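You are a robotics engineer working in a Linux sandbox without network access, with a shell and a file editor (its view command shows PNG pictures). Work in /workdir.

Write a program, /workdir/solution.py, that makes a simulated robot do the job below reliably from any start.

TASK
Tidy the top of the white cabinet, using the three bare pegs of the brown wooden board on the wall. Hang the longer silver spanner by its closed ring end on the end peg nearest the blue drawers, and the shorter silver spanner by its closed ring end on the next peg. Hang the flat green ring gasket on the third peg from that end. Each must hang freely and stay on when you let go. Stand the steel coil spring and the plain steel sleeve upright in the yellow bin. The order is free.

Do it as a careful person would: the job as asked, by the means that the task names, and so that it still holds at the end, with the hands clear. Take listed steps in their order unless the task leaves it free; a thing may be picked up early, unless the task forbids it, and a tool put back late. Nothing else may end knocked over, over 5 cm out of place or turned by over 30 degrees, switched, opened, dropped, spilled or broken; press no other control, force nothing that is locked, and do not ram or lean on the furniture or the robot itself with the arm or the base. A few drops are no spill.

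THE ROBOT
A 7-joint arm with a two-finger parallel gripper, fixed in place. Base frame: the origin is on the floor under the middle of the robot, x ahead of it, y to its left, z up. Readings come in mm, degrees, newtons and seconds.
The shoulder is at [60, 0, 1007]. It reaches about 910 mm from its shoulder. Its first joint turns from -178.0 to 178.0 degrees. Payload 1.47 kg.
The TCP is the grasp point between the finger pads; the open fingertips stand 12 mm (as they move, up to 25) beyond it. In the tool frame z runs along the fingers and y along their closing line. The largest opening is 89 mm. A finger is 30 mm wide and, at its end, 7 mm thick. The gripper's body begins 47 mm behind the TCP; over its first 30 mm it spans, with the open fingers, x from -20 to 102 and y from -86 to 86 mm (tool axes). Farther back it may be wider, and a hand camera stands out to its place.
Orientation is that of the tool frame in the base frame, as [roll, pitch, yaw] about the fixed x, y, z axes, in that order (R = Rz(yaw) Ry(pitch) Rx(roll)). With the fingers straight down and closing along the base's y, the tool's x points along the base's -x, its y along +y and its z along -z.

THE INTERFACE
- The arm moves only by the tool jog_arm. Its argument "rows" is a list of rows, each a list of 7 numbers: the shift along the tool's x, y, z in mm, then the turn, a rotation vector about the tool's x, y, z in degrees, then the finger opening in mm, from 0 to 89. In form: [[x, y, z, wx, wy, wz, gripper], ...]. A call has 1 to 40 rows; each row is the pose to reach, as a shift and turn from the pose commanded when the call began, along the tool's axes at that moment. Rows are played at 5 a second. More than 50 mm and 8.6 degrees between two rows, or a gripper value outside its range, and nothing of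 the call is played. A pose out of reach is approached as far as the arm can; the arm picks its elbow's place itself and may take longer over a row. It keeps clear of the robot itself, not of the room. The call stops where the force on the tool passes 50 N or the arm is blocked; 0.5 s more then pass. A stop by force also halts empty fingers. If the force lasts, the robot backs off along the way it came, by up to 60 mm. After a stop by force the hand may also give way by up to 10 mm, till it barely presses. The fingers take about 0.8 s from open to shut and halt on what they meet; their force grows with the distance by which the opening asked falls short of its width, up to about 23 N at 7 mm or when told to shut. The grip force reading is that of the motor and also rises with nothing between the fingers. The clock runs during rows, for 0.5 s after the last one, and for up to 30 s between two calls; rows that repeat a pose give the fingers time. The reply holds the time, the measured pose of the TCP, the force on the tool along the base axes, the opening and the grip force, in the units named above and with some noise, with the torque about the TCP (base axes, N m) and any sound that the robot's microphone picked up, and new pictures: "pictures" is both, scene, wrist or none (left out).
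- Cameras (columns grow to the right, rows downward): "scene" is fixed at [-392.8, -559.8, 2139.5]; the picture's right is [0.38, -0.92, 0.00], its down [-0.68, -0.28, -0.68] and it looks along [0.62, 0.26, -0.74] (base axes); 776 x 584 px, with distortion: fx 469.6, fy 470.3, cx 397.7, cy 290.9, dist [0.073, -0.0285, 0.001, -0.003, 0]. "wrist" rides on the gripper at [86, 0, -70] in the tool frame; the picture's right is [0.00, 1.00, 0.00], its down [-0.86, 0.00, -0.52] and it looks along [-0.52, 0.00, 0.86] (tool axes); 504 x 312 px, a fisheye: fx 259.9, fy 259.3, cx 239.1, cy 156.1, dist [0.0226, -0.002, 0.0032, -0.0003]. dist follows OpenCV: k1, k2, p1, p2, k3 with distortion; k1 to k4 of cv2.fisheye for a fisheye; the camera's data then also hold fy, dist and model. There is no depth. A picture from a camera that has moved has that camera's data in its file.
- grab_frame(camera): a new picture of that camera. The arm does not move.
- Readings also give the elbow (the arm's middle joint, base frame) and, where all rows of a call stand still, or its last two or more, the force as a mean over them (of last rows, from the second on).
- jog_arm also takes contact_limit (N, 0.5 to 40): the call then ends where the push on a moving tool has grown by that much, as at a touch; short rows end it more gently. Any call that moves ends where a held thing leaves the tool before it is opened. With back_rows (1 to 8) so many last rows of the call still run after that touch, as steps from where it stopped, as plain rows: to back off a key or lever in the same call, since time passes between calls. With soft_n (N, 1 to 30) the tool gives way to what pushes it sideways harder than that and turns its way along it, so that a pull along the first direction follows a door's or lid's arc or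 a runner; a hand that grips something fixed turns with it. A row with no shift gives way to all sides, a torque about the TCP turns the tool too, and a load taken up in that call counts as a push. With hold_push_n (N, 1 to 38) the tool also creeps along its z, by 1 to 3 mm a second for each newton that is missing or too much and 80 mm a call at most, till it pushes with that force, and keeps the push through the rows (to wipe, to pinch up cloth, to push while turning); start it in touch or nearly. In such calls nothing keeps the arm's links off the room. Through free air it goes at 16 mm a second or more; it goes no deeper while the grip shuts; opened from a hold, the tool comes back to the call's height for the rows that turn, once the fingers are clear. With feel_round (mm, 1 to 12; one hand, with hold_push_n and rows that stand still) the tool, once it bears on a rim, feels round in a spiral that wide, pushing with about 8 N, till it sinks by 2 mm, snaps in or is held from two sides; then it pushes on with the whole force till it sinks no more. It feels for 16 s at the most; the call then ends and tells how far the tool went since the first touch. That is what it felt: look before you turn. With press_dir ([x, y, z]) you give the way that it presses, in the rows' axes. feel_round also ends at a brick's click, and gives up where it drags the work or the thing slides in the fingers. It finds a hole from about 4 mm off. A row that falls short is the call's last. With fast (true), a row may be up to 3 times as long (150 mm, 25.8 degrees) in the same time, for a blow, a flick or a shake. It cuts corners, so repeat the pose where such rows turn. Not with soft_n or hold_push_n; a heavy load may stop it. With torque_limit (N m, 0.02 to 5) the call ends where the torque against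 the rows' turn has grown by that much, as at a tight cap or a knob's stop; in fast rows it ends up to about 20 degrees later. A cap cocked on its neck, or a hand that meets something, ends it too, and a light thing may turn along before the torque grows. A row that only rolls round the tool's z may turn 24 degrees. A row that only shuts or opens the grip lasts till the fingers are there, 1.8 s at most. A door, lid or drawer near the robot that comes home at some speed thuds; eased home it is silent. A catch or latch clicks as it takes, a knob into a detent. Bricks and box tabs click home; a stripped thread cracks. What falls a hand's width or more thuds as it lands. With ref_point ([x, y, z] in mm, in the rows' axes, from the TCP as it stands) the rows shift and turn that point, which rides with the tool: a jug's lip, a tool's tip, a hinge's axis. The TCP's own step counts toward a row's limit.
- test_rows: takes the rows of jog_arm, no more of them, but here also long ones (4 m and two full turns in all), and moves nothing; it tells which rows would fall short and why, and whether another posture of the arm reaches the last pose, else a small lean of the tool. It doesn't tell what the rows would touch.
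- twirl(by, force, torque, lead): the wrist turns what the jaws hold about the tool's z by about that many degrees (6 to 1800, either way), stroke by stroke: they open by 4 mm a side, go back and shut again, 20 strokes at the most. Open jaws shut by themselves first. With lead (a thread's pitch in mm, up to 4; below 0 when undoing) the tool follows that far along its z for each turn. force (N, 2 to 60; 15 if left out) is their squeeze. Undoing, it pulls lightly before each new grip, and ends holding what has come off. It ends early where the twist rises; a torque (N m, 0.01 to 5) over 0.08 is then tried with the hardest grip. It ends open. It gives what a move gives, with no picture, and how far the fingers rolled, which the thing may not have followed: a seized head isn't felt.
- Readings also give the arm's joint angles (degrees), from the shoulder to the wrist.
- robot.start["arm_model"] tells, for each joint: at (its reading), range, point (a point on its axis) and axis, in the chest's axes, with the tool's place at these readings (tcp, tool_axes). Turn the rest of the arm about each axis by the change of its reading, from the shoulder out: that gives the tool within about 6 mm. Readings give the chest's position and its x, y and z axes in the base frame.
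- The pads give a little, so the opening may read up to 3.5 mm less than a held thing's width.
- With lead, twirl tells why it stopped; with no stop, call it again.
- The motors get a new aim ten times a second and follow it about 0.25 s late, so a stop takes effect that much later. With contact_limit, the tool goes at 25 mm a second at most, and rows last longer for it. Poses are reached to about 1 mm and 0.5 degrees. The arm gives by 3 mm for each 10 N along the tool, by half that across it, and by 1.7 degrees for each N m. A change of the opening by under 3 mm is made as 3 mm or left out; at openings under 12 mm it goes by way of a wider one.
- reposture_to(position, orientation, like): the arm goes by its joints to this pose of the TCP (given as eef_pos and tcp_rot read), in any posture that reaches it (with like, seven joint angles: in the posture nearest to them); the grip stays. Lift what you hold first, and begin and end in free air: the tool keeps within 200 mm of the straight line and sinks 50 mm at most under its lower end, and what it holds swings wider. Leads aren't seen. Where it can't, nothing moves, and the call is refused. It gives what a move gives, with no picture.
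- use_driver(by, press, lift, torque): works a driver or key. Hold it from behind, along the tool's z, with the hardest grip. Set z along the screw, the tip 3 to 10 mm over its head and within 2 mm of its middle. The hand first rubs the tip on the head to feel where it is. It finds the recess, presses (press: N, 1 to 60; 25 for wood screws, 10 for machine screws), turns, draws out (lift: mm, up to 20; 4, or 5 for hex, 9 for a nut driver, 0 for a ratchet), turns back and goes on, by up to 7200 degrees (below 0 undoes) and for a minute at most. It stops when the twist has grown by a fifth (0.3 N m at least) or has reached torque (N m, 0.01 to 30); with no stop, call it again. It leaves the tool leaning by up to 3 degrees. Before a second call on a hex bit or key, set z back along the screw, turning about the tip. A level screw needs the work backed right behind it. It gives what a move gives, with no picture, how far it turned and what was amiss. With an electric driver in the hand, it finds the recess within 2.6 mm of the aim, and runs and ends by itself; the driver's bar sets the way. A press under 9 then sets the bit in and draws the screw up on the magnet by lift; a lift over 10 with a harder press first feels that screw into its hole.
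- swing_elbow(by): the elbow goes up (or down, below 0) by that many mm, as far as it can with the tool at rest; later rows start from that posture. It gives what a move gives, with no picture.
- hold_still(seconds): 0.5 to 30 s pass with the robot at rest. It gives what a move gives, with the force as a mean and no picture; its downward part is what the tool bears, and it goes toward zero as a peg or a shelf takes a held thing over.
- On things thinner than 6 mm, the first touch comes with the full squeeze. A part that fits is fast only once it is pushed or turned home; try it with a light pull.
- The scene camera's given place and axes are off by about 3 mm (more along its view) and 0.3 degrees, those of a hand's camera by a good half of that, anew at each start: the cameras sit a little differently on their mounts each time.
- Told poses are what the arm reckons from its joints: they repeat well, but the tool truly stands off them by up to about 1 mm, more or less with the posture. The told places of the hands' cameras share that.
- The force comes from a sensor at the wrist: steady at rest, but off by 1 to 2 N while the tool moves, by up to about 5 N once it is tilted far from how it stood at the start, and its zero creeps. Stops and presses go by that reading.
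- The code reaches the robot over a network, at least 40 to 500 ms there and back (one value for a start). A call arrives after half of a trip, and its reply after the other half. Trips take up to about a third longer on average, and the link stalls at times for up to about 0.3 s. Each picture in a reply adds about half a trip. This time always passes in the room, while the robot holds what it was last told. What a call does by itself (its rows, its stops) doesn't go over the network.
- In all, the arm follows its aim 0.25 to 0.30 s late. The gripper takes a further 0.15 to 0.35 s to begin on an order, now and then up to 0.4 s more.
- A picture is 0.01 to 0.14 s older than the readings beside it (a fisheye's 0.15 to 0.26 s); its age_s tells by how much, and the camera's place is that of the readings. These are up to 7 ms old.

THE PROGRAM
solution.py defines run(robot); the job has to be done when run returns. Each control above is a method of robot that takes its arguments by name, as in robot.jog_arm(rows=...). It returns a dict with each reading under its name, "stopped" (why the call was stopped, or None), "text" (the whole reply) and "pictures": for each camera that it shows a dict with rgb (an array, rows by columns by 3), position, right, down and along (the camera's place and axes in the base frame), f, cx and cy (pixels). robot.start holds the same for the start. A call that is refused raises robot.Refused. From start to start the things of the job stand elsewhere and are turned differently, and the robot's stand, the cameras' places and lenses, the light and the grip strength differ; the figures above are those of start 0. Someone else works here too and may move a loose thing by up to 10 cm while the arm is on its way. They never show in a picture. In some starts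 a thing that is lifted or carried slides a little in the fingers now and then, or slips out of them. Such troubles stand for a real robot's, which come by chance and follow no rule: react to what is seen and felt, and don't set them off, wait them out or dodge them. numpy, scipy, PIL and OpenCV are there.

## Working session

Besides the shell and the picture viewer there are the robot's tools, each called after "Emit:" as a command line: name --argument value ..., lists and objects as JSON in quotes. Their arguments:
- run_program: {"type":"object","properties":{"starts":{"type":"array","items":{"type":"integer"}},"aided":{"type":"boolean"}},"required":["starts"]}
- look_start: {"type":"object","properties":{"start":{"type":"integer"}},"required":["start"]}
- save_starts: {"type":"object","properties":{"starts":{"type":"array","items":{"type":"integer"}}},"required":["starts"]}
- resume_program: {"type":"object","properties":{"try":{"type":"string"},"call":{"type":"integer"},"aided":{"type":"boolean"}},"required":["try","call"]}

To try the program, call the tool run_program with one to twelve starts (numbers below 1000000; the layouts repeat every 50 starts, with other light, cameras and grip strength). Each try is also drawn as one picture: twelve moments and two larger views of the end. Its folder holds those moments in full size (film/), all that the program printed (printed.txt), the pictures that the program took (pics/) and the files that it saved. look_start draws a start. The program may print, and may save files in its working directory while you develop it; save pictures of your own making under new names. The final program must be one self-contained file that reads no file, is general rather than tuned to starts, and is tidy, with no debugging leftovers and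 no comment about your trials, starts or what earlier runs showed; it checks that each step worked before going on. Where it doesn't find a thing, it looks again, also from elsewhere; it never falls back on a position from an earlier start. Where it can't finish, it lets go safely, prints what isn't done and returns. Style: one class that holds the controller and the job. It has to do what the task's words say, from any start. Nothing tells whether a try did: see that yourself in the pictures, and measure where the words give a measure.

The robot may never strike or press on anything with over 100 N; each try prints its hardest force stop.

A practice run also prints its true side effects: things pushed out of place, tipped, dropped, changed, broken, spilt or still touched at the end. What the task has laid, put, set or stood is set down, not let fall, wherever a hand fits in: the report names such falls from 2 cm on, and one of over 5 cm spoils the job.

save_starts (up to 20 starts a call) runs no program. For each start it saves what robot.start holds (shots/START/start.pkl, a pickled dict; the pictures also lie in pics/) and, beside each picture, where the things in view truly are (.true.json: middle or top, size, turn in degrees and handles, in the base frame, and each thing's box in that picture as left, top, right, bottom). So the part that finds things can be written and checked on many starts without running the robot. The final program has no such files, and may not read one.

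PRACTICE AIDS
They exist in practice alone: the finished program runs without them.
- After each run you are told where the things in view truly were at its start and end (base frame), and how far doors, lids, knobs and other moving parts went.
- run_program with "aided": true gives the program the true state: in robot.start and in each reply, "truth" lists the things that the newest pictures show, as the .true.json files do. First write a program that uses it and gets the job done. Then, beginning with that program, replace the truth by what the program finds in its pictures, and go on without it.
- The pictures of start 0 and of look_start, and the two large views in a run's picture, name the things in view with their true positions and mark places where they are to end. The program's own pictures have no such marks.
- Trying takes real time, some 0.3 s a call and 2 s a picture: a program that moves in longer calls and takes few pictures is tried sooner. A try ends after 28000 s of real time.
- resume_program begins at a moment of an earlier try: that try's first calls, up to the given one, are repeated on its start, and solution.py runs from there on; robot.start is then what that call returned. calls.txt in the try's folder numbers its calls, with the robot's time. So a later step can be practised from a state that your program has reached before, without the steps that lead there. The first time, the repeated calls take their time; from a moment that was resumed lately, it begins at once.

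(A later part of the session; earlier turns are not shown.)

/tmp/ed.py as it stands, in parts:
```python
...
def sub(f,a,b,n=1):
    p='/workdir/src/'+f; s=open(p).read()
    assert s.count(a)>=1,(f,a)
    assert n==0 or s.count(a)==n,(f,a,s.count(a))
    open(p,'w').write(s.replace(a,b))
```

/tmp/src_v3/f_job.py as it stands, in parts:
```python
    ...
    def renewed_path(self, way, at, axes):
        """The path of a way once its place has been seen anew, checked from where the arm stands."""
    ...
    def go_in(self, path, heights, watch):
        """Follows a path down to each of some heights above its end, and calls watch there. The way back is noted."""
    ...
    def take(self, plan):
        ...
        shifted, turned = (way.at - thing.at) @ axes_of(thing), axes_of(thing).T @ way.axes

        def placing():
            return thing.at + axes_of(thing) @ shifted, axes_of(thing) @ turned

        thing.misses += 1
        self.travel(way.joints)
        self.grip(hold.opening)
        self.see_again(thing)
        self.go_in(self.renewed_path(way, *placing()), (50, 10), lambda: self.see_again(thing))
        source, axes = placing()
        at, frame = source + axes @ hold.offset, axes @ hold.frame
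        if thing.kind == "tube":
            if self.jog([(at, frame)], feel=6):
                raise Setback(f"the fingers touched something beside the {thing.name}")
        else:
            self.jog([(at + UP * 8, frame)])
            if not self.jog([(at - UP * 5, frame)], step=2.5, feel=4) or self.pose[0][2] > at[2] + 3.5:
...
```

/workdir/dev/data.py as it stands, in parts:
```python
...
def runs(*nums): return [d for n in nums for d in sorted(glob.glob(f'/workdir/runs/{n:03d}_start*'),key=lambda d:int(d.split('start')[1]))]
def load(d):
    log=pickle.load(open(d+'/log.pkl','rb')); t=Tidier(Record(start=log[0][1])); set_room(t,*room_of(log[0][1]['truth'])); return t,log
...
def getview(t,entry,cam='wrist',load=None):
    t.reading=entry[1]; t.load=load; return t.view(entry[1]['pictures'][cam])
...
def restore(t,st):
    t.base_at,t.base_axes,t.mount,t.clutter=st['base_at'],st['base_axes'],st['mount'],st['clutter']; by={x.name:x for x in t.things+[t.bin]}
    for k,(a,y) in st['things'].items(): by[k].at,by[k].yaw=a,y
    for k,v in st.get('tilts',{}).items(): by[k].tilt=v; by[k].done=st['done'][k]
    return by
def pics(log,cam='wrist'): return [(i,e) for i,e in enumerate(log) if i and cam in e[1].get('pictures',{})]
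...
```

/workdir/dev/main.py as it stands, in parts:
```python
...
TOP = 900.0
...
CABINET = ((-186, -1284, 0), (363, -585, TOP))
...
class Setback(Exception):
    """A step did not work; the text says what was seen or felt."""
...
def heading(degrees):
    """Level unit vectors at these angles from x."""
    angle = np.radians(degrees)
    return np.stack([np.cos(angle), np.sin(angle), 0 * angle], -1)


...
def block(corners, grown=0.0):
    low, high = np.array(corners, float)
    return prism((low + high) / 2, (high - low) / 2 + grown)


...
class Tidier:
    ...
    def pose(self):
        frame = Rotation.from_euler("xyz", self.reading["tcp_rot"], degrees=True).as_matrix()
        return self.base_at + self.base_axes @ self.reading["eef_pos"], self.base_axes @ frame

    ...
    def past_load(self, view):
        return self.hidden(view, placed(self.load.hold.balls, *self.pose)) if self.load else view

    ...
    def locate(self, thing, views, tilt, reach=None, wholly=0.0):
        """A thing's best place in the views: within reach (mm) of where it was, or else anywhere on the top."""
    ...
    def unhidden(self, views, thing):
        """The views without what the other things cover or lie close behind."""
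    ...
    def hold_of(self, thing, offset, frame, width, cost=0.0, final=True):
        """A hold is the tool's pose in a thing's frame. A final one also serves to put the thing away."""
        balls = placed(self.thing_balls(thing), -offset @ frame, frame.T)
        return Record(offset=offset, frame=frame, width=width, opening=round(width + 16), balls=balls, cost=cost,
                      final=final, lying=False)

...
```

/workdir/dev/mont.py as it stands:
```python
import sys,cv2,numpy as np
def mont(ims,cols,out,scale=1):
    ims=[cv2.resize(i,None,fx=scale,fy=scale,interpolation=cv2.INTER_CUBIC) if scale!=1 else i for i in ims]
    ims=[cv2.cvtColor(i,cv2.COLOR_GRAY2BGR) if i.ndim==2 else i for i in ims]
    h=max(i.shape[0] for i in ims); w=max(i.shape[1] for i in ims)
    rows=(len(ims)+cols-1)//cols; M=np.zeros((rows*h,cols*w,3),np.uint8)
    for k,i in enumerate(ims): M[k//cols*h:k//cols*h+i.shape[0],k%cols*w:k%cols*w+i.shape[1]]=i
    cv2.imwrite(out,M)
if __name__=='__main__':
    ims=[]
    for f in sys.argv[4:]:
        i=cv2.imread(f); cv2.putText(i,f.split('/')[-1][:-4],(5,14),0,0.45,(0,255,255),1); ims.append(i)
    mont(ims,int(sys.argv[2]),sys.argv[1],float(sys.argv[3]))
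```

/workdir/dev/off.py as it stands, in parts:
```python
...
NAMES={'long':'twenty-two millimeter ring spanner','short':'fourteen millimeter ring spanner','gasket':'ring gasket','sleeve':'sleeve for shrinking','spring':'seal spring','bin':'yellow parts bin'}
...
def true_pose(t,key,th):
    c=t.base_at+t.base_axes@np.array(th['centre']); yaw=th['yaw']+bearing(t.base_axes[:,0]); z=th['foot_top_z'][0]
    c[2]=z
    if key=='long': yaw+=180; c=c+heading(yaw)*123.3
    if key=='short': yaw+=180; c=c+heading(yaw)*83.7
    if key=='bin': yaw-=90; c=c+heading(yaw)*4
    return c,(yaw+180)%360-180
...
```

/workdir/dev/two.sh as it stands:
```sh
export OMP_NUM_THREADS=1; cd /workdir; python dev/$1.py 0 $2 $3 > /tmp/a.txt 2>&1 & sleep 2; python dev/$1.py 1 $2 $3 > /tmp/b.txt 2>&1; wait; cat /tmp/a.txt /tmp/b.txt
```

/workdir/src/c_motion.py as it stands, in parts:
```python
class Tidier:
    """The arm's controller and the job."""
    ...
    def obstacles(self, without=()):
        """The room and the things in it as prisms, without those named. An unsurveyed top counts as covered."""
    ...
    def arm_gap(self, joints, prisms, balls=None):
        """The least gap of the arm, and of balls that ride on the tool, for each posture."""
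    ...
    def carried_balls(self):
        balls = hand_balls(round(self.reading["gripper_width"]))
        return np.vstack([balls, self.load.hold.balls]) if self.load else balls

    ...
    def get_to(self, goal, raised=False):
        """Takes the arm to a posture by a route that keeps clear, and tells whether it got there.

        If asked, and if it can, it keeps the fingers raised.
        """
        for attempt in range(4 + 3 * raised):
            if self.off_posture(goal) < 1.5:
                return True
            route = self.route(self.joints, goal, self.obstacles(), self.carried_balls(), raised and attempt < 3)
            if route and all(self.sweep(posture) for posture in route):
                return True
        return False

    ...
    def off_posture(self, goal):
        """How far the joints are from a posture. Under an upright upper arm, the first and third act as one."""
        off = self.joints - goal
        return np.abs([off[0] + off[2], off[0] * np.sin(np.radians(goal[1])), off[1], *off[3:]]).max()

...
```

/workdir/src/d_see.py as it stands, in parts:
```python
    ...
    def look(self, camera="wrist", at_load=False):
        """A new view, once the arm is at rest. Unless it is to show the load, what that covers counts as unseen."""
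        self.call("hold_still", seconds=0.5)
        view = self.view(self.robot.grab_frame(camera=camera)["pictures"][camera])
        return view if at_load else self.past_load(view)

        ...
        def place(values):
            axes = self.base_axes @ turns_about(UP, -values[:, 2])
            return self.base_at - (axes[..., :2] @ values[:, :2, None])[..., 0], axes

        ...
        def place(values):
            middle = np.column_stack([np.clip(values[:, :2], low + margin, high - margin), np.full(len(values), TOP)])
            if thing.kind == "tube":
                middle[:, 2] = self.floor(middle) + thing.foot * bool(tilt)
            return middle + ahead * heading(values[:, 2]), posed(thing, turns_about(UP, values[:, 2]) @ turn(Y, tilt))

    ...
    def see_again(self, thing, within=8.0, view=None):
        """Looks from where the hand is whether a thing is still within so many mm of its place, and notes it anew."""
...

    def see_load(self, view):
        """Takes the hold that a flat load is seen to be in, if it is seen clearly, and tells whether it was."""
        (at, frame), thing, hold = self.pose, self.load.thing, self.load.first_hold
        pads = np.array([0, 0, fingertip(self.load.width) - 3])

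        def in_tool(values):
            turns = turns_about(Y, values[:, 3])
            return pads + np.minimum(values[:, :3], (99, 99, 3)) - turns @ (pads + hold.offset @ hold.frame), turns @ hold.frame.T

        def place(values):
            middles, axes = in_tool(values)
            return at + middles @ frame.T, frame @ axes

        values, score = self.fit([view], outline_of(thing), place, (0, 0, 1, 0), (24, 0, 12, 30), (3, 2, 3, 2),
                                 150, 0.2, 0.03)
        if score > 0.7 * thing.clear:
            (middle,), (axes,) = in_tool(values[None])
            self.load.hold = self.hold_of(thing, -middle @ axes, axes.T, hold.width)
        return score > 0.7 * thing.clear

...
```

```bash
cd /workdir; cat > dev/t27.py <<'E'
import sys; sys.path.insert(0,'/workdir/dev')
from data import *
part=int(sys.argv[1]); rng=np.random.default_rng(part)
for d in runs(17,18,19,20)[part::2]:
    t,log=load(d)
    for i,e in pics(log):
        if not ('see_again' in e[0] or 'watch' in e[0]): continue
        st=e[2]; by=restore(t,st); T={n:x for n,x in ((x['name'],x) for x in e[1].get('truth',[]))}
        ld=None
        if st['load']: th=by[st['load'][0]]; ld=Record(thing=th,hold=t.hold_of(th,st['load'][1],st['load'][2],th.width),width=th.width)
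        v=t.past_load(getview(t,e,load=ld))
        for k in ('bin','sleeve','spring'):
            th=getattr(t,k)
            if th.at is None or th.tilt: continue
            dist=np.linalg.norm(th.at-t.pose[0])
            if dist>330: continue
            tr=true_pose(t,k,T[NAMES[k]])[0] if NAMES[k] in T else None
            t0=time.time(); f=t.locate(th,t.unhidden([v],th),0,100); dt=time.time()-t0
            at0=th.at.copy(); th.at=at0+heading(rng.uniform(0,360))*rng.uniform(40,100); g=t.locate(th,t.unhidden([v],th),0,100); th.at=at0
            print(d[-8:],i,e[0][:24],k,'%.0f'%dist,'true %s'%('-' if tr is None else '%.0f'%np.linalg.norm((tr-th.at)[:2])),'rel %.2f off %.0f'%(f.score/th.clear,np.linalg.norm(f.at-th.at)),'sim %.2f %.0f'%(g.score/th.clear,np.linalg.norm(g.at-th.at)),'%.2fs'%dt,flush=True)
E
time bash dev/two.sh t27 > /tmp/t27.txt; wc -l /tmp/t27.txt; awk '$11>15' /tmp/t27.txt | sort -k9 -n -r | head -32
```

```text
835 /tmp/t27.txt
_start63 141 take>go_in>see_again>loo sleeve 83 true 71 rel 1.19 off 73 sim 1.20 73 0.13s
_start17 69 take>see_again>look sleeve 178 true 62 rel 1.10 off 62 sim 1.11 62 0.11s
_start17 143 take>see_again>look sleeve 160 true 62 rel 1.06 off 61 sim 1.06 61 0.11s
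_start13 140 take>go_in>see_again>loo sleeve 143 true 85 rel 1.06 off 84 sim 1.07 84 0.11s
_start18 191 stand_in_bin>set_down>go spring 117 true 1 rel 0.99 off 94 sim 0.89 95 0.03s
_start64 149 take>go_in>see_again>loo sleeve 86 true 82 rel 0.95 off 87 sim 0.93 87 0.03s
_start16 206 take>see_again>look bin 160 true 75 rel 0.95 off 76 sim 0.94 76 0.20s
_start20 161 take>go_in>see_again>loo spring 107 true 96 rel 0.93 off 96 sim 0.92 94 0.02s
_start55 172 take>go_in>see_again>loo spring 70 true 64 rel 0.86 off 60 sim 0.88 60 0.11s
_start13 433 take>go_in>see_again>loo bin 145 true 6 rel 0.86 off 19 sim 0.86 19 0.21s
_start17 35 take>see_again>look sleeve 228 true 62 rel 0.83 off 61 sim 0.85 61 0.11s
_start58 58 take>go_in>see_again>loo spring 249 true 1 rel 0.64 off 92 sim 0.41 116 0.05s
_start19 52 take>see_again>look spring 233 true 0 rel 0.64 off 112 sim 0.67 112 0.11s
_start16 331 take>go_in>see_again>loo spring 282 true 0 rel 0.64 off 89 sim 0.47 89 0.02s
9_start8 228 take>go_in>see_again>loo spring 226 true 2 rel 0.64 off 64 sim 0.66 91 0.03s
_start55 204 take>go_in>see_again>loo sleeve 310 true 1 rel 0.63 off 66 sim 0.63 66 0.06s
_start15 31 take>see_again>look sleeve 264 true 2 rel 0.60 off 84 sim 0.60 84 0.07s
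_start58 123 take>see_again>look spring 188 true 1 rel 0.58 off 117 sim 0.11 98 0.09s
_start16 328 take>go_in>see_again>loo spring 275 true 0 rel 0.57 off 134 sim 0.56 21 0.03s
7_start8 57 take>go_in>see_again>loo spring 250 true 1 rel 0.57 off 85 sim 0.58 85 0.08s
_start15 113 take>go_in>see_again>loo spring 204 true 2 rel 0.56 off 91 sim 0.53 165 0.03s
9_start8 121 take>see_again>look spring 188 true 1 rel 0.56 off 117 sim 0.56 117 0.08s
7_start8 134 take>see_again>look spring 188 true 1 rel 0.56 off 118 sim 0.56 118 0.11s
_start16 359 take>see_again>look spring 304 true 1 rel 0.55 off 100 sim 0.55 100 0.10s
_start21 172 take>go_in>see_again>loo sleeve 281 true 1 rel 0.53 off 65 sim 0.41 85 0.02s
_start58 126 take>go_in>see_again>loo spring 161 true 1 rel 0.52 off 112 sim 0.51 112 0.12s
_start55 201 take>go_in>see_again>loo sleeve 324 true 1 rel 0.52 off 66 sim 0.43 64 0.05s
_start22 104 take>see_again>look spring 285 true 1 rel 0.52 off 84 sim 0.06 86 0.05s
9_start8 57 take>go_in>see_again>loo spring 251 true 1 rel 0.52 off 85 sim 0.59 84 0.02s
9_start8 36 take>go_in>see_again>loo spring 228 true 1 rel 0.52 off 82 sim 0.48 110 0.02s
7_start8 36 take>go_in>see_again>loo spring 229 true 1 rel 0.52 off 83 sim 0.53 82 0.10s
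7_start8 137 take>go_in>see_again>loo spring 162 true 1 rel 0.51 off 113 sim 0.55 83 0.17s
real	1m2.871s
user	1m51.078s
sys	0m1.036s
```

```bash
cd /workdir; python - <<'E'
exec(open('/tmp/ed.py').read())
sub('d_see.py','''    def see_load(self, view):''','''    def see_around(self, thing):
        """Looks whether a thing that is to be taken, and all that stands near the hand, is still in its place.

        A neighbour counts as moved only if it is clearly seen elsewhere, and the survey has not gainsaid that twice.
        """
        view = self.look()
        self.see_again(thing, view=view)
        for other in (self.bin, self.sleeve, self.spring) if thing.misses < 3 else ():
            if other is not thing and other.at is not None and np.linalg.norm(other.at - self.pose[0]) < 330:
                found = self.locate(other, self.unhidden([view], other), other.tilt, 100 * (not other.tilt) + 1)
                if found.score > 0.8 * other.clear and np.linalg.norm(found.at - other.at) > 25:
                    self.stale = True
                    raise Setback(f"the {other.name} has been moved")

    def see_load(self, view):''')
sub('d_see.py','''            if other is not thing and other.at is not None and np.linalg.norm(other.at - self.pose[0]) < 330:
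                found = self.locate(other, self.unhidden([view], other), other.tilt, 100 * (not other.tilt) + 1)
''','''            if other is thing or other.at is None or other.tilt or np.linalg.norm(other.at - self.pose[0]) > 330:
                continue
            found = self.locate(other, self.unhidden([view], other), 0, 100)
''')
sub('d_see.py','''                if found.score > 0.8 * other.clear and np.linalg.norm(found.at - other.at) > 25:
                    self.stale = True
                    raise Setback(f"the {other.name} has been moved")
''','''            if found.score > 0.8 * other.clear and np.linalg.norm(found.at - other.at) > 25:
                self.stale = True
                raise Setback(f"the {other.name} has been moved")
''')
sub('d_see.py','''A neighbour counts as moved only if it is clearly seen elsewhere, and the survey has not gainsaid that twice.''','''A neighbour counts as moved only if it is clearly seen elsewhere, and only at the first two attempts.''')
sub('f_job.py','''        self.see_again(thing)
        self.go_in(self.renewed_path(way, *placing()), (50, 10), lambda: self.see_again(thing))''','''        self.see_around(thing)
        self.go_in(self.renewed_path(way, *placing()), (50, 10), lambda: self.see_around(thing))''')
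sub('c_motion.py','''        If asked, and if it can, it keeps the fingers raised.
        """
        for attempt in range(4 + 3 * raised):
            if self.off_posture(goal) < 1.5:
                return True
            route = self.route(self.joints, goal, self.obstacles(), self.carried_balls(), raised and attempt < 3)
''','''        If it can, it passes higher over the top than anything that stands there and, if asked, with raised fingers.
        """
        cover = block((CABINET[0], (*CABINET[1][:2], TOP + 55)))
        for lifted, high in product((True, False) if raised else (False,), (True, True, False, False, False)):
            if self.off_posture(goal) < 1.5:
                return True
            prisms, balls = self.obstacles(), self.carried_balls()
            if high and self.arm_gap(np.array([self.joints, goal]), [cover], balls).min() > 15:
                prisms.append(cover)
            route = self.route(self.joints, goal, prisms, balls, lifted)
''')
E
python dev/off.py; cat > dev/t28.py <<'E'
import sys; sys.path.insert(0,'/workdir/dev')
from data import *
part=int(sys.argv[1]); cnt={}
for d in runs(19,20)[part::2]:
    t,log=load(d); i=1
    while i<len(log):
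        if not log[i][0].endswith('sweep'): i+=1; continue
        j=i
        while j+1<len(log) and log[j+1][0].endswith('sweep'): j+=1
        st=log[i-1][2] or log[i][2]; by=restore(t,st); t.reading=log[i-1][1]; t.load=None; t.stale=log[i][0].startswith(('survey','find'))
        if st['load']: th=by[st['load'][0]]; t.load=Record(hold=t.hold_of(th,st['load'][1],st['load'][2],th.width))
        goal=np.array(log[j][1]['joint angles']); calls=[]
        def route(s,g,p,b,r,depth=2):
            if depth==2: calls.append(1)
            return Tidier.route(t,s,g,p,b,r,depth)
        t.route=route; way=[]; t.sweep=lambda q: way.append(q) or True
        t0=time.time(); raised=log[i][0].startswith('hang'); ok=t.get_to(goal,raised); key=(raised,len(calls),ok); cnt[key]=cnt.get(key,0)+1
        if len(calls)>2 or time.time()-t0>6: print(d[-8:],i,log[i][0][:30],len(calls),ok,len(way),'%.1fs'%(time.time()-t0))
        i=j+1
print(sorted(cnt.items()))
E
time bash dev/two.sh t28
```

```text
9_start5 3 find_room>look_at_pegs>face>tr 5 False 0 0.5s
_start13 3 find_room>look_at_pegs>face>tr 5 False 0 0.5s
_start15 3 find_room>look_at_pegs>face>ge 5 False 0 0.6s
_start17 3 find_room>look_at_pegs>face>ge 5 False 0 0.5s
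_start17 121 hang>travel>get_to>sweep>sweep 3 True 3 3.5s
_start17 243 confirm>look_at_pegs>face>get_ 2 True 3 11.7s
_start17 253 confirm>look_down>face>get_to> 3 True 4 27.8s
_start19 3 find_room>look_at_pegs>face>ge 5 False 0 0.7s
_start21 3 find_room>look_at_pegs>face>ge 5 False 0 0.6s
[((False, 1, True), 144), ((False, 2, True), 1), ((False, 3, True), 1), ((False, 5, False), 6), ((True, 1, True), 18), ((True, 3, True), 1)]
9_start8 3 find_room>look_at_pegs>face>tr 5 False 0 0.6s
_start14 3 find_room>look_at_pegs>face>tr 5 False 0 0.5s
_start14 45 hang>travel>sweep>sweep>sweep 2 True 3 8.4s
_start16 3 find_room>look_at_pegs>face>ge 5 False 0 0.6s
_start18 3 find_room>look_at_pegs>face>ge 5 False 0 0.6s
_start18 47 hang>travel>get_to>sweep>sweep 1 True 3 11.1s
_start18 199 confirm>look_at_pegs>face>get_ 1 True 4 8.4s
_start20 3 find_room>look_at_pegs>face>ge 5 False 0 0.6s
_start22 3 find_room>look_at_pegs>face>ge 5 False 0 0.6s
[((False, 1, True), 161), ((False, 5, False), 6), ((True, 1, True), 17), ((True, 2, True), 1)]
real	1m16.670s
user	2m15.498s
sys	0m8.519s
```

Emit:
run_program --starts '[23,24,25,26,27,28,29,66]' --aided true

```text
start 23: the program ran to its end; ended at 536 s after 310 calls; force stops 0; side effects: spring tipped; hung gasket on the floor; picture: runs/021_start23/film.png
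truly, at the start (base frame, mm): twenty-two millimeter ring spanner middle [428.0, -340.0, 903.0], turned -45.0 degrees; seal ring board sixth peg top [827.0, 84.0, 1404.0], turned -135.0 degrees; fourteen millimeter ring spanner middle [323.0, -425.0, 903.0], turned 136.0 degrees; seal ring board fifth peg top [735.0, 176.0, 1404.0], turned -135.0 degrees; ring gasket middle [166.0, -426.0, 901.0], turned -67.0 degrees; seal ring board fourth peg top [643.0, 268.0, 1404.0], turned -135.0 degrees; seal spring middle [140.0, -570.0, 925.0], turned -77.0 degrees; yellow parts bin middle [303.0, -744.0, 935.0], turned -129.0 degrees; sleeve for shrinking middle [313.0, -545.0, 935.0], turned 0.0 degrees; o-ring middle [552.0, 361.0, 1379.0], turned 135.0 degrees
truly, at the end (base frame, mm): twenty-two millimeter ring spanner middle [828.0, 85.0, 1267.0], turned -81.0 degrees; seal ring board sixth peg top [827.0, 84.0, 1404.0], turned -135.0 degrees; fourteen millimeter ring spanner middle [737.0, 178.0, 1311.0], turned -7.0 degrees; seal ring board fifth peg top [735.0, 176.0, 1404.0], turned -135.0 degrees; ring gasket middle [594.0, 298.0, 1.0], turned 70.0 degrees; seal ring board fourth peg top [643.0, 268.0, 1404.0], turned -135.0 degrees; seal spring middle [245.0, -710.0, 926.0], turned 52.0 degrees; yellow parts bin middle [303.0, -744.0, 935.0], turned -129.0 degrees; sleeve for shrinking middle [344.0, -779.0, 939.0], turned 32.0 degrees; o-ring middle [552.0, 361.0, 1379.0], turned 135.0 degrees; o-ring middle [563.0, 372.0, 1379.0], turned 135.0 degrees; o-ring drawer bank number nineteen drawer middle [616.0, -421.0, 1441.0], slid to 0.0 (shut 0.0, open 158.0)
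truly, parts that move: o-ring drawer bank number thirty-two drawer slides from 0 (shut) to 158 (open) mm: 0 at the start, 0 to 0 on the way, 0 at the end; o-ring drawer bank number thirty-one drawer slides from 0 (shut) to 158 (open) mm: 0 at the start, 0 to 0 on the way, 0 at the end; o-ring drawer bank number twenty-six drawer slides from 0 (shut) to 158 (open) mm: 0 at the start, 0 to 0 on the way, 0 at the end; o-ring drawer bank number twenty-five drawer slides from 0 (shut) to 158 (open) mm: 0 at the start, 0 to 0 on the way, 0 at the end; o-ring drawer bank number thirty-three drawer slides from 0 (shut) to 158 (open) mm: 0 at the start, 0 to 0 on the way, 0 at the end; o-ring drawer bank number twenty drawer slides from 0 (shut) to 158 (open) mm: 0 at the start, 0 to 0 on the way, 0 at the end; o-ring drawer bank number nineteen drawer slides from 0 (shut) to 158 (open) mm: 0 at the start, 0 to 0 on the way, 0 at the end; o-ring drawer bank number twenty-seven drawer slides from 0 (shut) to 158 (open) mm: 0 at the start, 0 to 0 on the way, 0 at the end
Setback: the ring gasket left the fingers. [120]
Setback: the sleeve has slid down in the fingers. [165]
Setback: the coil spring left the fingers. [219]
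Setback: the ring gasket is not found. [253]
Setback: the ring gasket is not found. [282]
Setback: the ring gasket is not found. [311]
Not done: the ring gasket is not on its peg. [311]
Not done: the coil spring is not in the bin. [311]
The job could not be seen through. [311]
real 757s robot 536s calls 311

start 24: the program ran to its end; ended at 596 s after 315 calls; force stops 0; side effects: none; picture: runs/021_start24/film.png
truly, at the start (base frame, mm): twenty-two millimeter ring spanner middle [595.0, -76.0, 903.0], turned -1.0 degrees; seal ring board sixth peg top [525.0, 544.0, 1404.0], turned -90.0 degrees; fourteen millimeter ring spanner middle [562.0, -175.0, 903.0], turned -165.0 degrees; seal ring board fifth peg top [395.0, 544.0, 1404.0], turned -90.0 degrees; ring gasket middle [517.0, -289.0, 901.0], turned 156.0 degrees; seal ring board fourth peg top [265.0, 544.0, 1404.0], turned -90.0 degrees; seal spring middle [437.0, -401.0, 925.0], turned -151.0 degrees; yellow parts bin middle [567.0, -579.0, 935.0], turned 11.0 degrees; sleeve for shrinking middle [671.0, -262.0, 935.0], turned 77.0 degrees; o-ring drawer bank number thirty-one drawer middle [733.0, 38.0, 1251.0], slid to 0.0 (shut 0.0, open 158.0); o-ring drawer bank number twenty-five drawer middle [733.0, 38.0, 1346.0], slid to 0.0 (shut 0.0, open 158.0); o-ring drawer bank number thirty-two drawer middle [733.0, -117.0, 1251.0], slid to 0.0 (shut 0.0, open 158.0); o-ring drawer bank number twenty-six drawer middle [733.0, -117.0, 1346.0], slid to 0.0 (shut 0.0, open 158.0)
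truly, at the end (base frame, mm): twenty-two millimeter ring spanner middle [525.0, 543.0, 1266.0], turned -163.0 degrees; seal ring board sixth peg top [525.0, 544.0, 1404.0], turned -90.0 degrees; fourteen millimeter ring spanner middle [395.0, 546.0, 1311.0], turned 55.0 degrees; seal ring board fifth peg top [395.0, 544.0, 1404.0], turned -90.0 degrees; ring gasket middle [265.0, 543.0, 1373.0], turned 177.0 degrees; seal ring board fourth peg top [265.0, 544.0, 1404.0], turned -90.0 degrees; seal spring middle [562.0, -551.0, 929.0], turned 178.0 degrees; yellow parts bin middle [567.0, -579.0, 935.0], turned 11.0 degrees; sleeve for shrinking middle [572.0, -611.0, 939.0], turned 56.0 degrees; o-ring middle [135.0, 545.0, 1379.0], turned -180.0 degrees; o-ring middle [135.0, 561.0, 1379.0], turned 180.0 degrees; o-ring middle [5.0, 545.0, 1379.0], turned -180.0 degrees; o-ring middle [5.0, 561.0, 1379.0], turned 180.0 degrees
truly, parts that move: o-ring drawer bank number thirty-one drawer slides from 0 (shut) to 158 (open) mm: 0 at the start, 0 to 0 on the way, 0 at the end; o-ring drawer bank number twenty-five drawer slides from 0 (shut) to 158 (open) mm: 0 at the start, 0 to 0 on the way, 0 at the end; o-ring drawer bank number thirty-two drawer slides from 0 (shut) to 158 (open) mm: 0 at the start, 0 to 0 on the way, 0 at the end; o-ring drawer bank number twenty-six drawer slides from 0 (shut) to 158 (open) mm: 0 at the start, 0 to 0 on the way, 0 at the end; o-ring drawer bank number nineteen drawer slides from 0 (shut) to 158 (open) mm: 0 at the start, 0 to 0 on the way, 0 at the end; o-ring drawer bank number thirty-three drawer slides from 0 (shut) to 158 (open) mm: 0 at the start, 0 to 0 on the way, 0 at the end; o-ring drawer bank number twenty-seven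 drawer slides from 0 (shut) to 158 (open) mm: 0 at the start, 0 to 0 on the way, 0 at the end; o-ring drawer bank number twenty drawer slides from 0 (shut) to 158 (open) mm: 0 at the start, 0 to 0 on the way, 0 at the end
Setback: the coil spring has been moved. [75]
Setback: the coil spring has been moved. [103]
Setback: the sleeve left the fingers. [204]
Setback: the sleeve is not seen where it was. [230]
All is done. [316]
real 784s robot 596s calls 316

start 25: the program ran to its end; ended at 420 s after 243 calls; force stops 0; side effects: none; picture: runs/021_start25/film.png
truly, at the start (base frame, mm): twenty-two millimeter ring spanner middle [437.0, -319.0, 903.0], turned -43.0 degrees; seal ring board sixth peg top [827.0, 155.0, 1404.0], turned -135.0 degrees; fourteen millimeter ring spanner middle [325.0, -353.0, 903.0], turned -45.0 degrees; seal ring board fifth peg top [735.0, 247.0, 1404.0], turned -135.0 degrees; ring gasket middle [209.0, -424.0, 901.0], turned 4.0 degrees; seal spring middle [445.0, -564.0, 925.0], turned 121.0 degrees; yellow parts bin middle [276.0, -670.0, 935.0], turned -91.0 degrees; sleeve for shrinking middle [555.0, -571.0, 935.0], turned -42.0 degrees; o-ring middle [552.0, 432.0, 1379.0], turned 135.0 degrees; o-ring middle [563.0, 443.0, 1379.0], turned 135.0 degrees; o-ring drawer bank number thirty-one drawer middle [616.0, -350.0, 1251.0], slid to 0.0 (shut 0.0, open 158.0)
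truly, at the end (base frame, mm): twenty-two millimeter ring spanner middle [827.0, 156.0, 1267.0], turned -180.0 degrees; seal ring board sixth peg top [827.0, 155.0, 1404.0], turned -135.0 degrees; fourteen millimeter ring spanner middle [736.0, 248.0, 1311.0], turned 144.0 degrees; seal ring board fifth peg top [735.0, 247.0, 1404.0], turned -135.0 degrees; ring gasket middle [642.0, 336.0, 1370.0], turned 135.0 degrees; seal ring board fourth peg top [643.0, 339.0, 1404.0], turned -135.0 degrees; seal spring middle [274.0, -699.0, 929.0], turned 108.0 degrees; yellow parts bin middle [276.0, -670.0, 935.0], turned -91.0 degrees; sleeve for shrinking middle [216.0, -670.0, 939.0], turned -60.0 degrees; o-ring middle [552.0, 432.0, 1379.0], turned 135.0 degrees; o-ring middle [563.0, 443.0, 1379.0], turned 135.0 degrees; o-ring middle [460.0, 523.0, 1379.0], turned 135.0 degrees; o-ring middle [471.0, 535.0, 1379.0], turned 135.0 degrees
truly, parts that move: o-ring drawer bank number thirty-one drawer slides from 0 (shut) to 158 (open) mm: 0 at the start, 0 to 0 on the way, 0 at the end; o-ring drawer bank number nineteen drawer slides from 0 (shut) to 158 (open) mm: 0 at the start, 0 to 0 on the way, 0 at the end; o-ring drawer bank number thirteen drawer slides from 0 (shut) to 158 (open) mm: 0 at the start, 0 to 0 on the way, 0 at the end; o-ring drawer bank number twenty-five drawer slides from 0 (shut) to 158 (open) mm: 0 at the start, 0 to 0 on the way, 0 at the end; o-ring drawer bank number thirty-two drawer slides from 0 (shut) to 158 (open) mm: 0 at the start, 0 to 0 on the way, 0 at the end; o-ring drawer bank number thirty-three drawer slides from 0 (shut) to 158 (open) mm: 0 at the start, 0 to 0 on the way, 0 at the end; o-ring drawer bank number twenty-six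 drawer slides from 0 (shut) to 158 (open) mm: 0 at the start, 0 to 0 on the way, 0 at the end; o-ring drawer bank number twenty-seven drawer slides from 0 (shut) to 158 (open) mm: 0 at the start, 0 to 0 on the way, 0 at the end
Setback: the coil spring has been moved. [69]
Setback: the coil spring has been moved. [93]
All is done. [244]
real 527s robot 420s calls 244

start 26: the program ran to its end; ended at 520 s after 247 calls; force stops 0; side effects: none; picture: runs/021_start26/film.png
truly, at the start (base frame, mm): twenty-two millimeter ring spanner middle [405.0, -363.0, 903.0], turned -45.0 degrees; seal ring board sixth peg top [827.0, 84.0, 1404.0], turned -135.0 degrees; fourteen millimeter ring spanner middle [298.0, -356.0, 903.0], turned 130.0 degrees; seal ring board fifth peg top [735.0, 176.0, 1404.0], turned -135.0 degrees; ring gasket middle [238.0, -490.0, 901.0], turned 44.0 degrees; seal spring middle [528.0, -509.0, 925.0], turned 78.0 degrees; yellow parts bin middle [155.0, -669.0, 935.0], turned 130.0 degrees; sleeve for shrinking middle [557.0, -660.0, 935.0], turned -161.0 degrees
truly, at the end (base frame, mm): twenty-two millimeter ring spanner middle [829.0, 86.0, 1266.0], turned -4.0 degrees; seal ring board sixth peg top [827.0, 84.0, 1404.0], turned -135.0 degrees; fourteen millimeter ring spanner middle [735.0, 177.0, 1311.0], turned 155.0 degrees; seal ring board fifth peg top [735.0, 176.0, 1404.0], turned -135.0 degrees; ring gasket middle [641.0, 265.0, 1373.0], turned 136.0 degrees; seal ring board fourth peg top [643.0, 268.0, 1404.0], turned -135.0 degrees; seal spring middle [198.0, -666.0, 929.0], turned 82.0 degrees; yellow parts bin middle [155.0, -669.0, 935.0], turned 130.0 degrees; sleeve for shrinking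 middle [114.0, -703.0, 939.0], turned 112.0 degrees; o-ring middle [552.0, 361.0, 1379.0], turned 135.0 degrees; o-ring middle [563.0, 372.0, 1379.0], turned 135.0 degrees; o-ring middle [460.0, 453.0, 1379.0], turned 135.0 degrees; o-ring middle [471.0, 464.0, 1379.0], turned 135.0 degrees
truly, parts that move: o-ring drawer bank number thirty-one drawer slides from 0 (shut) to 158 (open) mm: 0 at the start, 0 to 0 on the way, 0 at the end; o-ring drawer bank number thirty-two drawer slides from 0 (shut) to 158 (open) mm: 0 at the start, 0 to 0 on the way, 0 at the end; o-ring drawer bank number twenty-five drawer slides from 0 (shut) to 158 (open) mm: 0 at the start, 0 to 0 on the way, 0 at the end; o-ring drawer bank number twenty-six drawer slides from 0 (shut) to 158 (open) mm: 0 at the start, 0 to 0 on the way, 0 at the end; o-ring drawer bank number thirty-three drawer slides from 0 (shut) to 158 (open) mm: 0 at the start, 0 to 0 on the way, 0 at the end; o-ring drawer bank number nineteen drawer slides from 0 (shut) to 158 (open) mm: 0 at the start, 0 to 0 on the way, 0 at the end; o-ring drawer bank number twenty drawer slides from 0 (shut) to 158 (open) mm: 0 at the start, 0 to 0 on the way, 0 at the end; o-ring drawer bank number twenty-seven drawer slides from 0 (shut) to 158 (open) mm: 0 at the start, 0 to 0 on the way, 0 at the end
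Setback: the ring gasket left the fingers. [129]
All is done. [248]
real 630s robot 520s calls 248

start 27: the program ran to its end; ended at 325 s after 203 calls; force stops 0; side effects: none; picture: runs/021_start27/film.png
truly, at the start (base frame, mm): twenty-two millimeter ring spanner middle [353.0, -415.0, 903.0], turned -45.0 degrees; seal ring board sixth peg top [756.0, 13.0, 1404.0], turned -135.0 degrees; fourteen millimeter ring spanner middle [269.0, -462.0, 903.0], turned -40.0 degrees; seal ring board fifth peg top [664.0, 105.0, 1404.0], turned -135.0 degrees; ring gasket middle [76.0, -479.0, 901.0], turned -122.0 degrees; seal ring board fourth peg top [572.0, 197.0, 1404.0], turned -135.0 degrees; seal spring middle [199.0, -562.0, 925.0], turned 164.0 degrees; yellow parts bin middle [39.0, -776.0, 935.0], turned -90.0 degrees; sleeve for shrinking middle [256.0, -669.0, 935.0], turned -97.0 degrees; o-ring middle [389.0, 382.0, 1379.0], turned 135.0 degrees; o-ring middle [400.0, 393.0, 1379.0], turned 135.0 degrees; o-ring middle [297.0, 474.0, 1379.0], turned 135.0 degrees
truly, at the end (base frame, mm): twenty-two millimeter ring spanner middle [756.0, 14.0, 1267.0], turned -163.0 degrees; seal ring board sixth peg top [756.0, 13.0, 1404.0], turned -135.0 degrees; fourteen millimeter ring spanner middle [666.0, 107.0, 1311.0], turned 15.0 degrees; seal ring board fifth peg top [664.0, 105.0, 1404.0], turned -135.0 degrees; ring gasket middle [570.0, 197.0, 1373.0], turned -46.0 degrees; seal ring board fourth peg top [572.0, 197.0, 1404.0], turned -135.0 degrees; seal spring middle [67.0, -805.0, 929.0], turned 150.0 degrees; yellow parts bin middle [39.0, -776.0, 935.0], turned -90.0 degrees; sleeve for shrinking middle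 [68.0, -749.0, 939.0], turned -113.0 degrees; o-ring middle [481.0, 290.0, 1379.0], turned 135.0 degrees; o-ring middle [492.0, 301.0, 1379.0], turned 135.0 degrees; o-ring middle [389.0, 382.0, 1379.0], turned 135.0 degrees; o-ring middle [400.0, 393.0, 1379.0], turned 135.0 degrees
truly, parts that move: o-ring drawer bank number nineteen drawer slides from 0 (shut) to 158 (open) mm: 0 at the start, 0 to 0 on the way, 0 at the end; o-ring drawer bank number thirty-two drawer slides from 0 (shut) to 158 (open) mm: 0 at the start, 0 to 0 on the way, 0 at the end; o-ring drawer bank number thirty-three drawer slides from 0 (shut) to 158 (open) mm: 0 at the start, 0 to 0 on the way, 0 at the end; o-ring drawer bank number twenty-six drawer slides from 0 (shut) to 158 (open) mm: 0 at the start, 0 to 0 on the way, 0 at the end; o-ring drawer bank number thirty-one drawer slides from 0 (shut) to 158 (open) mm: 0 at the start, 0 to 0 on the way, 0 at the end; o-ring drawer bank number twenty-seven drawer slides from 0 (shut) to 158 (open) mm: 0 at the start, 0 to 0 on the way, 0 at the end; o-ring drawer bank number twenty-five drawer slides from 0 (shut) to 158 (open) mm: 0 at the start, 0 to 0 on the way, 0 at the end; o-ring drawer bank number twenty drawer slides from 0 (shut) to 158 (open) mm: 0 at the start, 0 to 0 on the way, 0 at the end
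All is done. [204]
real 419s robot 325s calls 204

start 28: the program ran to its end; ended at 488 s after 236 calls; force stops 0; side effects: none; picture: runs/021_start28/film.png
truly, at the start (base frame, mm): twenty-two millimeter ring spanner middle [585.0, -33.0, 903.0], turned 177.0 degrees; seal ring board sixth peg top [525.0, 544.0, 1404.0], turned -90.0 degrees; fourteen millimeter ring spanner middle [502.0, -140.0, 903.0], turned 0.0 degrees; seal ring board fifth peg top [395.0, 544.0, 1404.0], turned -90.0 degrees; ring gasket middle [470.0, -266.0, 901.0], turned 93.0 degrees; seal ring board fourth peg top [265.0, 544.0, 1404.0], turned -90.0 degrees; seal spring middle [609.0, -206.0, 925.0], turned 135.0 degrees; yellow parts bin middle [734.0, -402.0, 935.0], turned 147.0 degrees; sleeve for shrinking middle [827.0, -110.0, 935.0], turned 32.0 degrees; o-ring drawer bank number thirty-one drawer middle [733.0, 38.0, 1251.0], slid to 0.0 (shut 0.0, open 158.0); o-ring drawer bank number twenty-five drawer middle [733.0, 38.0, 1346.0], slid to 0.0 (shut 0.0, open 158.0); o-ring drawer bank number thirty-two drawer middle [733.0, -117.0, 1251.0], slid to 0.0 (shut 0.0, open 158.0); o-ring drawer bank number nineteen drawer middle [733.0, 38.0, 1441.0], slid to 0.0 (shut 0.0, open 158.0); o-ring drawer bank number twenty-six drawer middle [733.0, -117.0, 1346.0], slid to 0.0 (shut 0.0, open 158.0); o-ring drawer bank number twenty drawer middle [733.0, -117.0, 1441.0], slid to 0.0 (shut 0.0, open 158.0); o-ring drawer bank number thirteen drawer middle [733.0, 38.0, 1536.0], slid to 0.0 (shut 0.0, open 158.0)
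truly, at the end (base frame, mm): twenty-two millimeter ring spanner middle [526.0, 547.0, 1267.0], turned 50.0 degrees; seal ring board sixth peg top [525.0, 544.0, 1404.0], turned -90.0 degrees; fourteen millimeter ring spanner middle [395.0, 546.0, 1311.0], turned 73.0 degrees; seal ring board fifth peg top [395.0, 544.0, 1404.0], turned -90.0 degrees; ring gasket middle [265.0, 542.0, 1374.0], turned 180.0 degrees; seal ring board fourth peg top [265.0, 544.0, 1404.0], turned -90.0 degrees; seal spring middle [775.0, -388.0, 929.0], turned 106.0 degrees; yellow parts bin middle [734.0, -402.0, 935.0], turned 147.0 degrees; sleeve for shrinking middle [722.0, -424.0, 939.0], turned 58.0 degrees; o-ring middle [135.0, 545.0, 1379.0], turned -180.0 degrees; o-ring middle [135.0, 561.0, 1379.0], turned 180.0 degrees; o-ring middle [5.0, 545.0, 1379.0], turned -180.0 degrees; o-ring middle [5.0, 561.0, 1379.0], turned 180.0 degrees
truly, parts that move: o-ring drawer bank number thirty-one drawer slides from 0 (shut) to 158 (open) mm: 0 at the start, 0 to 0 on the way, 0 at the end; o-ring drawer bank number twenty-five drawer slides from 0 (shut) to 158 (open) mm: 0 at the start, 0 to 0 on the way, 0 at the end; o-ring drawer bank number thirty-two drawer slides from 0 (shut) to 158 (open) mm: 0 at the start, 0 to 0 on the way, 0 at the end; o-ring drawer bank number nineteen drawer slides from 0 (shut) to 158 (open) mm: 0 at the start, 0 to 0 on the way, 0 at the end; o-ring drawer bank number twenty-six drawer slides from 0 (shut) to 158 (open) mm: 0 at the start, 0 to 0 on the way, 0 at the end; o-ring drawer bank number twenty drawer slides from 0 (shut) to 158 (open) mm: 0 at the start, 0 to 0 on the way, 0 at the end; o-ring drawer bank number thirteen drawer slides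 from 0 (shut) to 158 (open) mm: 0 at the start, 0 to 0 on the way, 0 at the end; o-ring drawer bank number thirty-three drawer slides from 0 (shut) to 158 (open) mm: 0 at the start, 0 to 0 on the way, 0 at the end
All is done. [237]
real 589s robot 488s calls 237

start 29: the program ran to its end; ended at 441 s after 223 calls; force stops 0; side effects: none; picture: runs/021_start29/film.png
truly, at the start (base frame, mm): twenty-two millimeter ring spanner middle [493.0, -97.0, 903.0], turned 0.0 degrees; seal ring board sixth peg top [475.0, 494.0, 1404.0], turned -90.0 degrees; fourteen millimeter ring spanner middle [364.0, -201.0, 903.0], turned 24.0 degrees; seal ring board fifth peg top [345.0, 494.0, 1404.0], turned -90.0 degrees; ring gasket middle [365.0, -356.0, 901.0], turned -77.0 degrees; seal ring board fourth peg top [215.0, 494.0, 1404.0], turned -90.0 degrees; seal spring middle [705.0, -148.0, 925.0], turned 164.0 degrees; yellow parts bin middle [566.0, -631.0, 935.0], turned -18.0 degrees; sleeve for shrinking middle [672.0, -271.0, 935.0], turned 71.0 degrees; o-ring drawer bank number thirty-one drawer middle [683.0, -12.0, 1251.0], slid to 0.0 (shut 0.0, open 158.0); o-ring drawer bank number twenty-five drawer middle [683.0, -12.0, 1346.0], slid to 0.0 (shut 0.0, open 158.0); o-ring drawer bank number thirty-two drawer middle [683.0, -167.0, 1251.0], slid to 0.0 (shut 0.0, open 158.0); o-ring drawer bank number twenty-six drawer middle [683.0, -167.0, 1346.0], slid to 0.0 (shut 0.0, open 158.0); o-ring drawer bank number nineteen drawer middle [683.0, -12.0, 1441.0], slid to 0.0 (shut 0.0, open 158.0)
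truly, at the end (base frame, mm): twenty-two millimeter ring spanner middle [475.0, 496.0, 1267.0], turned 80.0 degrees; seal ring board sixth peg top [475.0, 494.0, 1404.0], turned -90.0 degrees; fourteen millimeter ring spanner middle [345.0, 497.0, 1311.0], turned -132.0 degrees; seal ring board fifth peg top [345.0, 494.0, 1404.0], turned -90.0 degrees; ring gasket middle [216.0, 491.0, 1370.0], turned -1.0 degrees; seal ring board fourth peg top [215.0, 494.0, 1404.0], turned -90.0 degrees; seal spring middle [573.0, -605.0, 929.0], turned 147.0 degrees; yellow parts bin middle [566.0, -631.0, 935.0], turned -18.0 degrees; sleeve for shrinking middle [547.0, -690.0, 939.0], turned 20.0 degrees; o-ring middle [85.0, 495.0, 1379.0], turned -180.0 degrees; o-ring middle [85.0, 511.0, 1379.0], turned 180.0 degrees; o-ring middle [-45.0, 495.0, 1379.0], turned -180.0 degrees; o-ring middle [-45.0, 511.0, 1379.0], turned 180.0 degrees
truly, parts that move: o-ring drawer bank number thirty-one drawer slides from 0 (shut) to 158 (open) mm: 0 at the start, 0 to 0 on the way, 0 at the end; o-ring drawer bank number twenty-five drawer slides from 0 (shut) to 158 (open) mm: 0 at the start, 0 to 0 on the way, 0 at the end; o-ring drawer bank number thirty-two drawer slides from 0 (shut) to 158 (open) mm: 0 at the start, 0 to 0 on the way, 0 at the end; o-ring drawer bank number twenty-six drawer slides from 0 (shut) to 158 (open) mm: 0 at the start, 0 to 0 on the way, 0 at the end; o-ring drawer bank number nineteen drawer slides from 0 (shut) to 158 (open) mm: 0 at the start, 0 to 0 on the way, 0 at the end; o-ring drawer bank number thirty-three drawer slides from 0 (shut) to 158 (open) mm: 0 at the start, 0 to 0 on the way, 0 at the end; o-ring drawer bank number twenty-seven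 drawer slides from 0 (shut) to 158 (open) mm: 0 at the start, 0 to 0 on the way, 0 at the end; o-ring drawer bank number twenty drawer slides from 0 (shut) to 158 (open) mm: 0 at the start, 0 to 0 on the way, 0 at the end
Setback: the coil spring has been moved. [32]
All is done. [224]
real 533s robot 440s calls 224

start 66: the program ran to its end; ended at 517 s after 260 calls; force stops 0; side effects: none; picture: runs/021_start66/film.png
truly, at the start (base frame, mm): twenty-two millimeter ring spanner middle [483.0, 89.0, 903.0], turned 11.0 degrees; seal ring board sixth peg top [475.0, 694.0, 1404.0], turned -90.0 degrees; fourteen millimeter ring spanner middle [472.0, -11.0, 903.0], turned 1.0 degrees; seal ring board fifth peg top [345.0, 694.0, 1404.0], turned -90.0 degrees; ring gasket middle [444.0, -114.0, 901.0], turned -82.0 degrees; seal ring board fourth peg top [215.0, 694.0, 1404.0], turned -90.0 degrees; seal spring middle [784.0, -147.0, 925.0], turned 114.0 degrees; yellow parts bin middle [632.0, -281.0, 935.0], turned 85.0 degrees; sleeve for shrinking middle [767.0, 123.0, 935.0], turned 96.0 degrees; o-ring drawer bank number thirty-two drawer middle [683.0, 33.0, 1251.0], slid to 0.0 (shut 0.0, open 158.0); o-ring drawer bank number twenty-six drawer middle [683.0, 33.0, 1346.0], slid to 0.0 (shut 0.0, open 158.0); o-ring drawer bank number thirty-three drawer middle [683.0, -122.0, 1251.0], slid to 0.0 (shut 0.0, open 158.0); o-ring drawer bank number thirty-one drawer middle [683.0, 188.0, 1251.0], slid to 0.0 (shut 0.0, open 158.0); o-ring drawer bank number twenty-seven drawer middle [683.0, -122.0, 1346.0], slid to 0.0 (shut 0.0, open 158.0); o-ring drawer bank number twenty-five drawer middle [683.0, 188.0, 1346.0],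 slid to 0.0 (shut 0.0, open 158.0); o-ring drawer bank number twenty drawer middle [683.0, 33.0, 1441.0], slid to 0.0 (shut 0.0, open 158.0)
truly, at the end (base frame, mm): twenty-two millimeter ring spanner middle [475.0, 696.0, 1267.0], turned -172.0 degrees; seal ring board sixth peg top [475.0, 694.0, 1404.0], turned -90.0 degrees; fourteen millimeter ring spanner middle [345.0, 696.0, 1311.0], turned 79.0 degrees; seal ring board fifth peg top [345.0, 694.0, 1404.0], turned -90.0 degrees; ring gasket middle [214.0, 690.0, 1374.0], turned -1.0 degrees; seal ring board fourth peg top [215.0, 694.0, 1404.0], turned -90.0 degrees; seal spring middle [605.0, -280.0, 929.0], turned 123.0 degrees; yellow parts bin middle [632.0, -281.0, 935.0], turned 85.0 degrees; sleeve for shrinking middle [694.0, -288.0, 939.0], turned 70.0 degrees; o-ring drawer bank number thirty-four drawer middle [683.0, -277.0, 1251.0], slid to 0.0 (shut 0.0, open 158.0); packing foam middle [730.0, -470.0, 913.0]; seal parts cabinet carbon rings drawer middle [469.0, -200.0, 794.0], slid to 0.0 (shut 0.0, open 396.0); o-ring drawer bank number thirty-three drawer middle [683.0, -122.0, 1251.0], slid to 0.0 (shut 0.0, open 158.0); stubby screwdriver middle [370.0, -415.0, 916.0], turned -90.0 degrees; o-ring drawer bank number thirty-five drawer middle [683.0, -432.0, 1251.0], slid to 0.0 (shut 0.0, open 158.0); o-ring drawer bank number twenty-eight drawer middle [683.0, -277.0, 1346.0], slid to 0.0 (shut 0.0, open 158.0)
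truly, parts that move: o-ring drawer bank number thirty-two drawer slides from 0 (shut) to 158 (open) mm: 0 at the start, 0 to 0 on the way, 0 at the end; o-ring drawer bank number twenty-six drawer slides from 0 (shut) to 158 (open) mm: 0 at the start, 0 to 0 on the way, 0 at the end; o-ring drawer bank number thirty-three drawer slides from 0 (shut) to 158 (open) mm: 0 at the start, 0 to 0 on the way, 0 at the end; o-ring drawer bank number thirty-one drawer slides from 0 (shut) to 158 (open) mm: 0 at the start, 0 to 0 on the way, 0 at the end; o-ring drawer bank number twenty-seven drawer slides from 0 (shut) to 158 (open) mm: 0 at the start, 0 to 0 on the way, 0 at the end; o-ring drawer bank number twenty-five drawer slides from 0 (shut) to 158 (open) mm: 0 at the start, 0 to 0 on the way, 0 at the end; o-ring drawer bank number twenty drawer slides from 0 (shut) to 158 (open) mm: 0 at the start, 0 to 0 on the way, 0 at the end; o-ring drawer bank number nineteen drawer slides from 0 (shut) to 158 (open) mm: 0 at the start, 0 to 0 on the way, 0 at the end
Setback: the sleeve is not seen where it was. [144]
All is done. [261]
real 682s robot 516s calls 261
```

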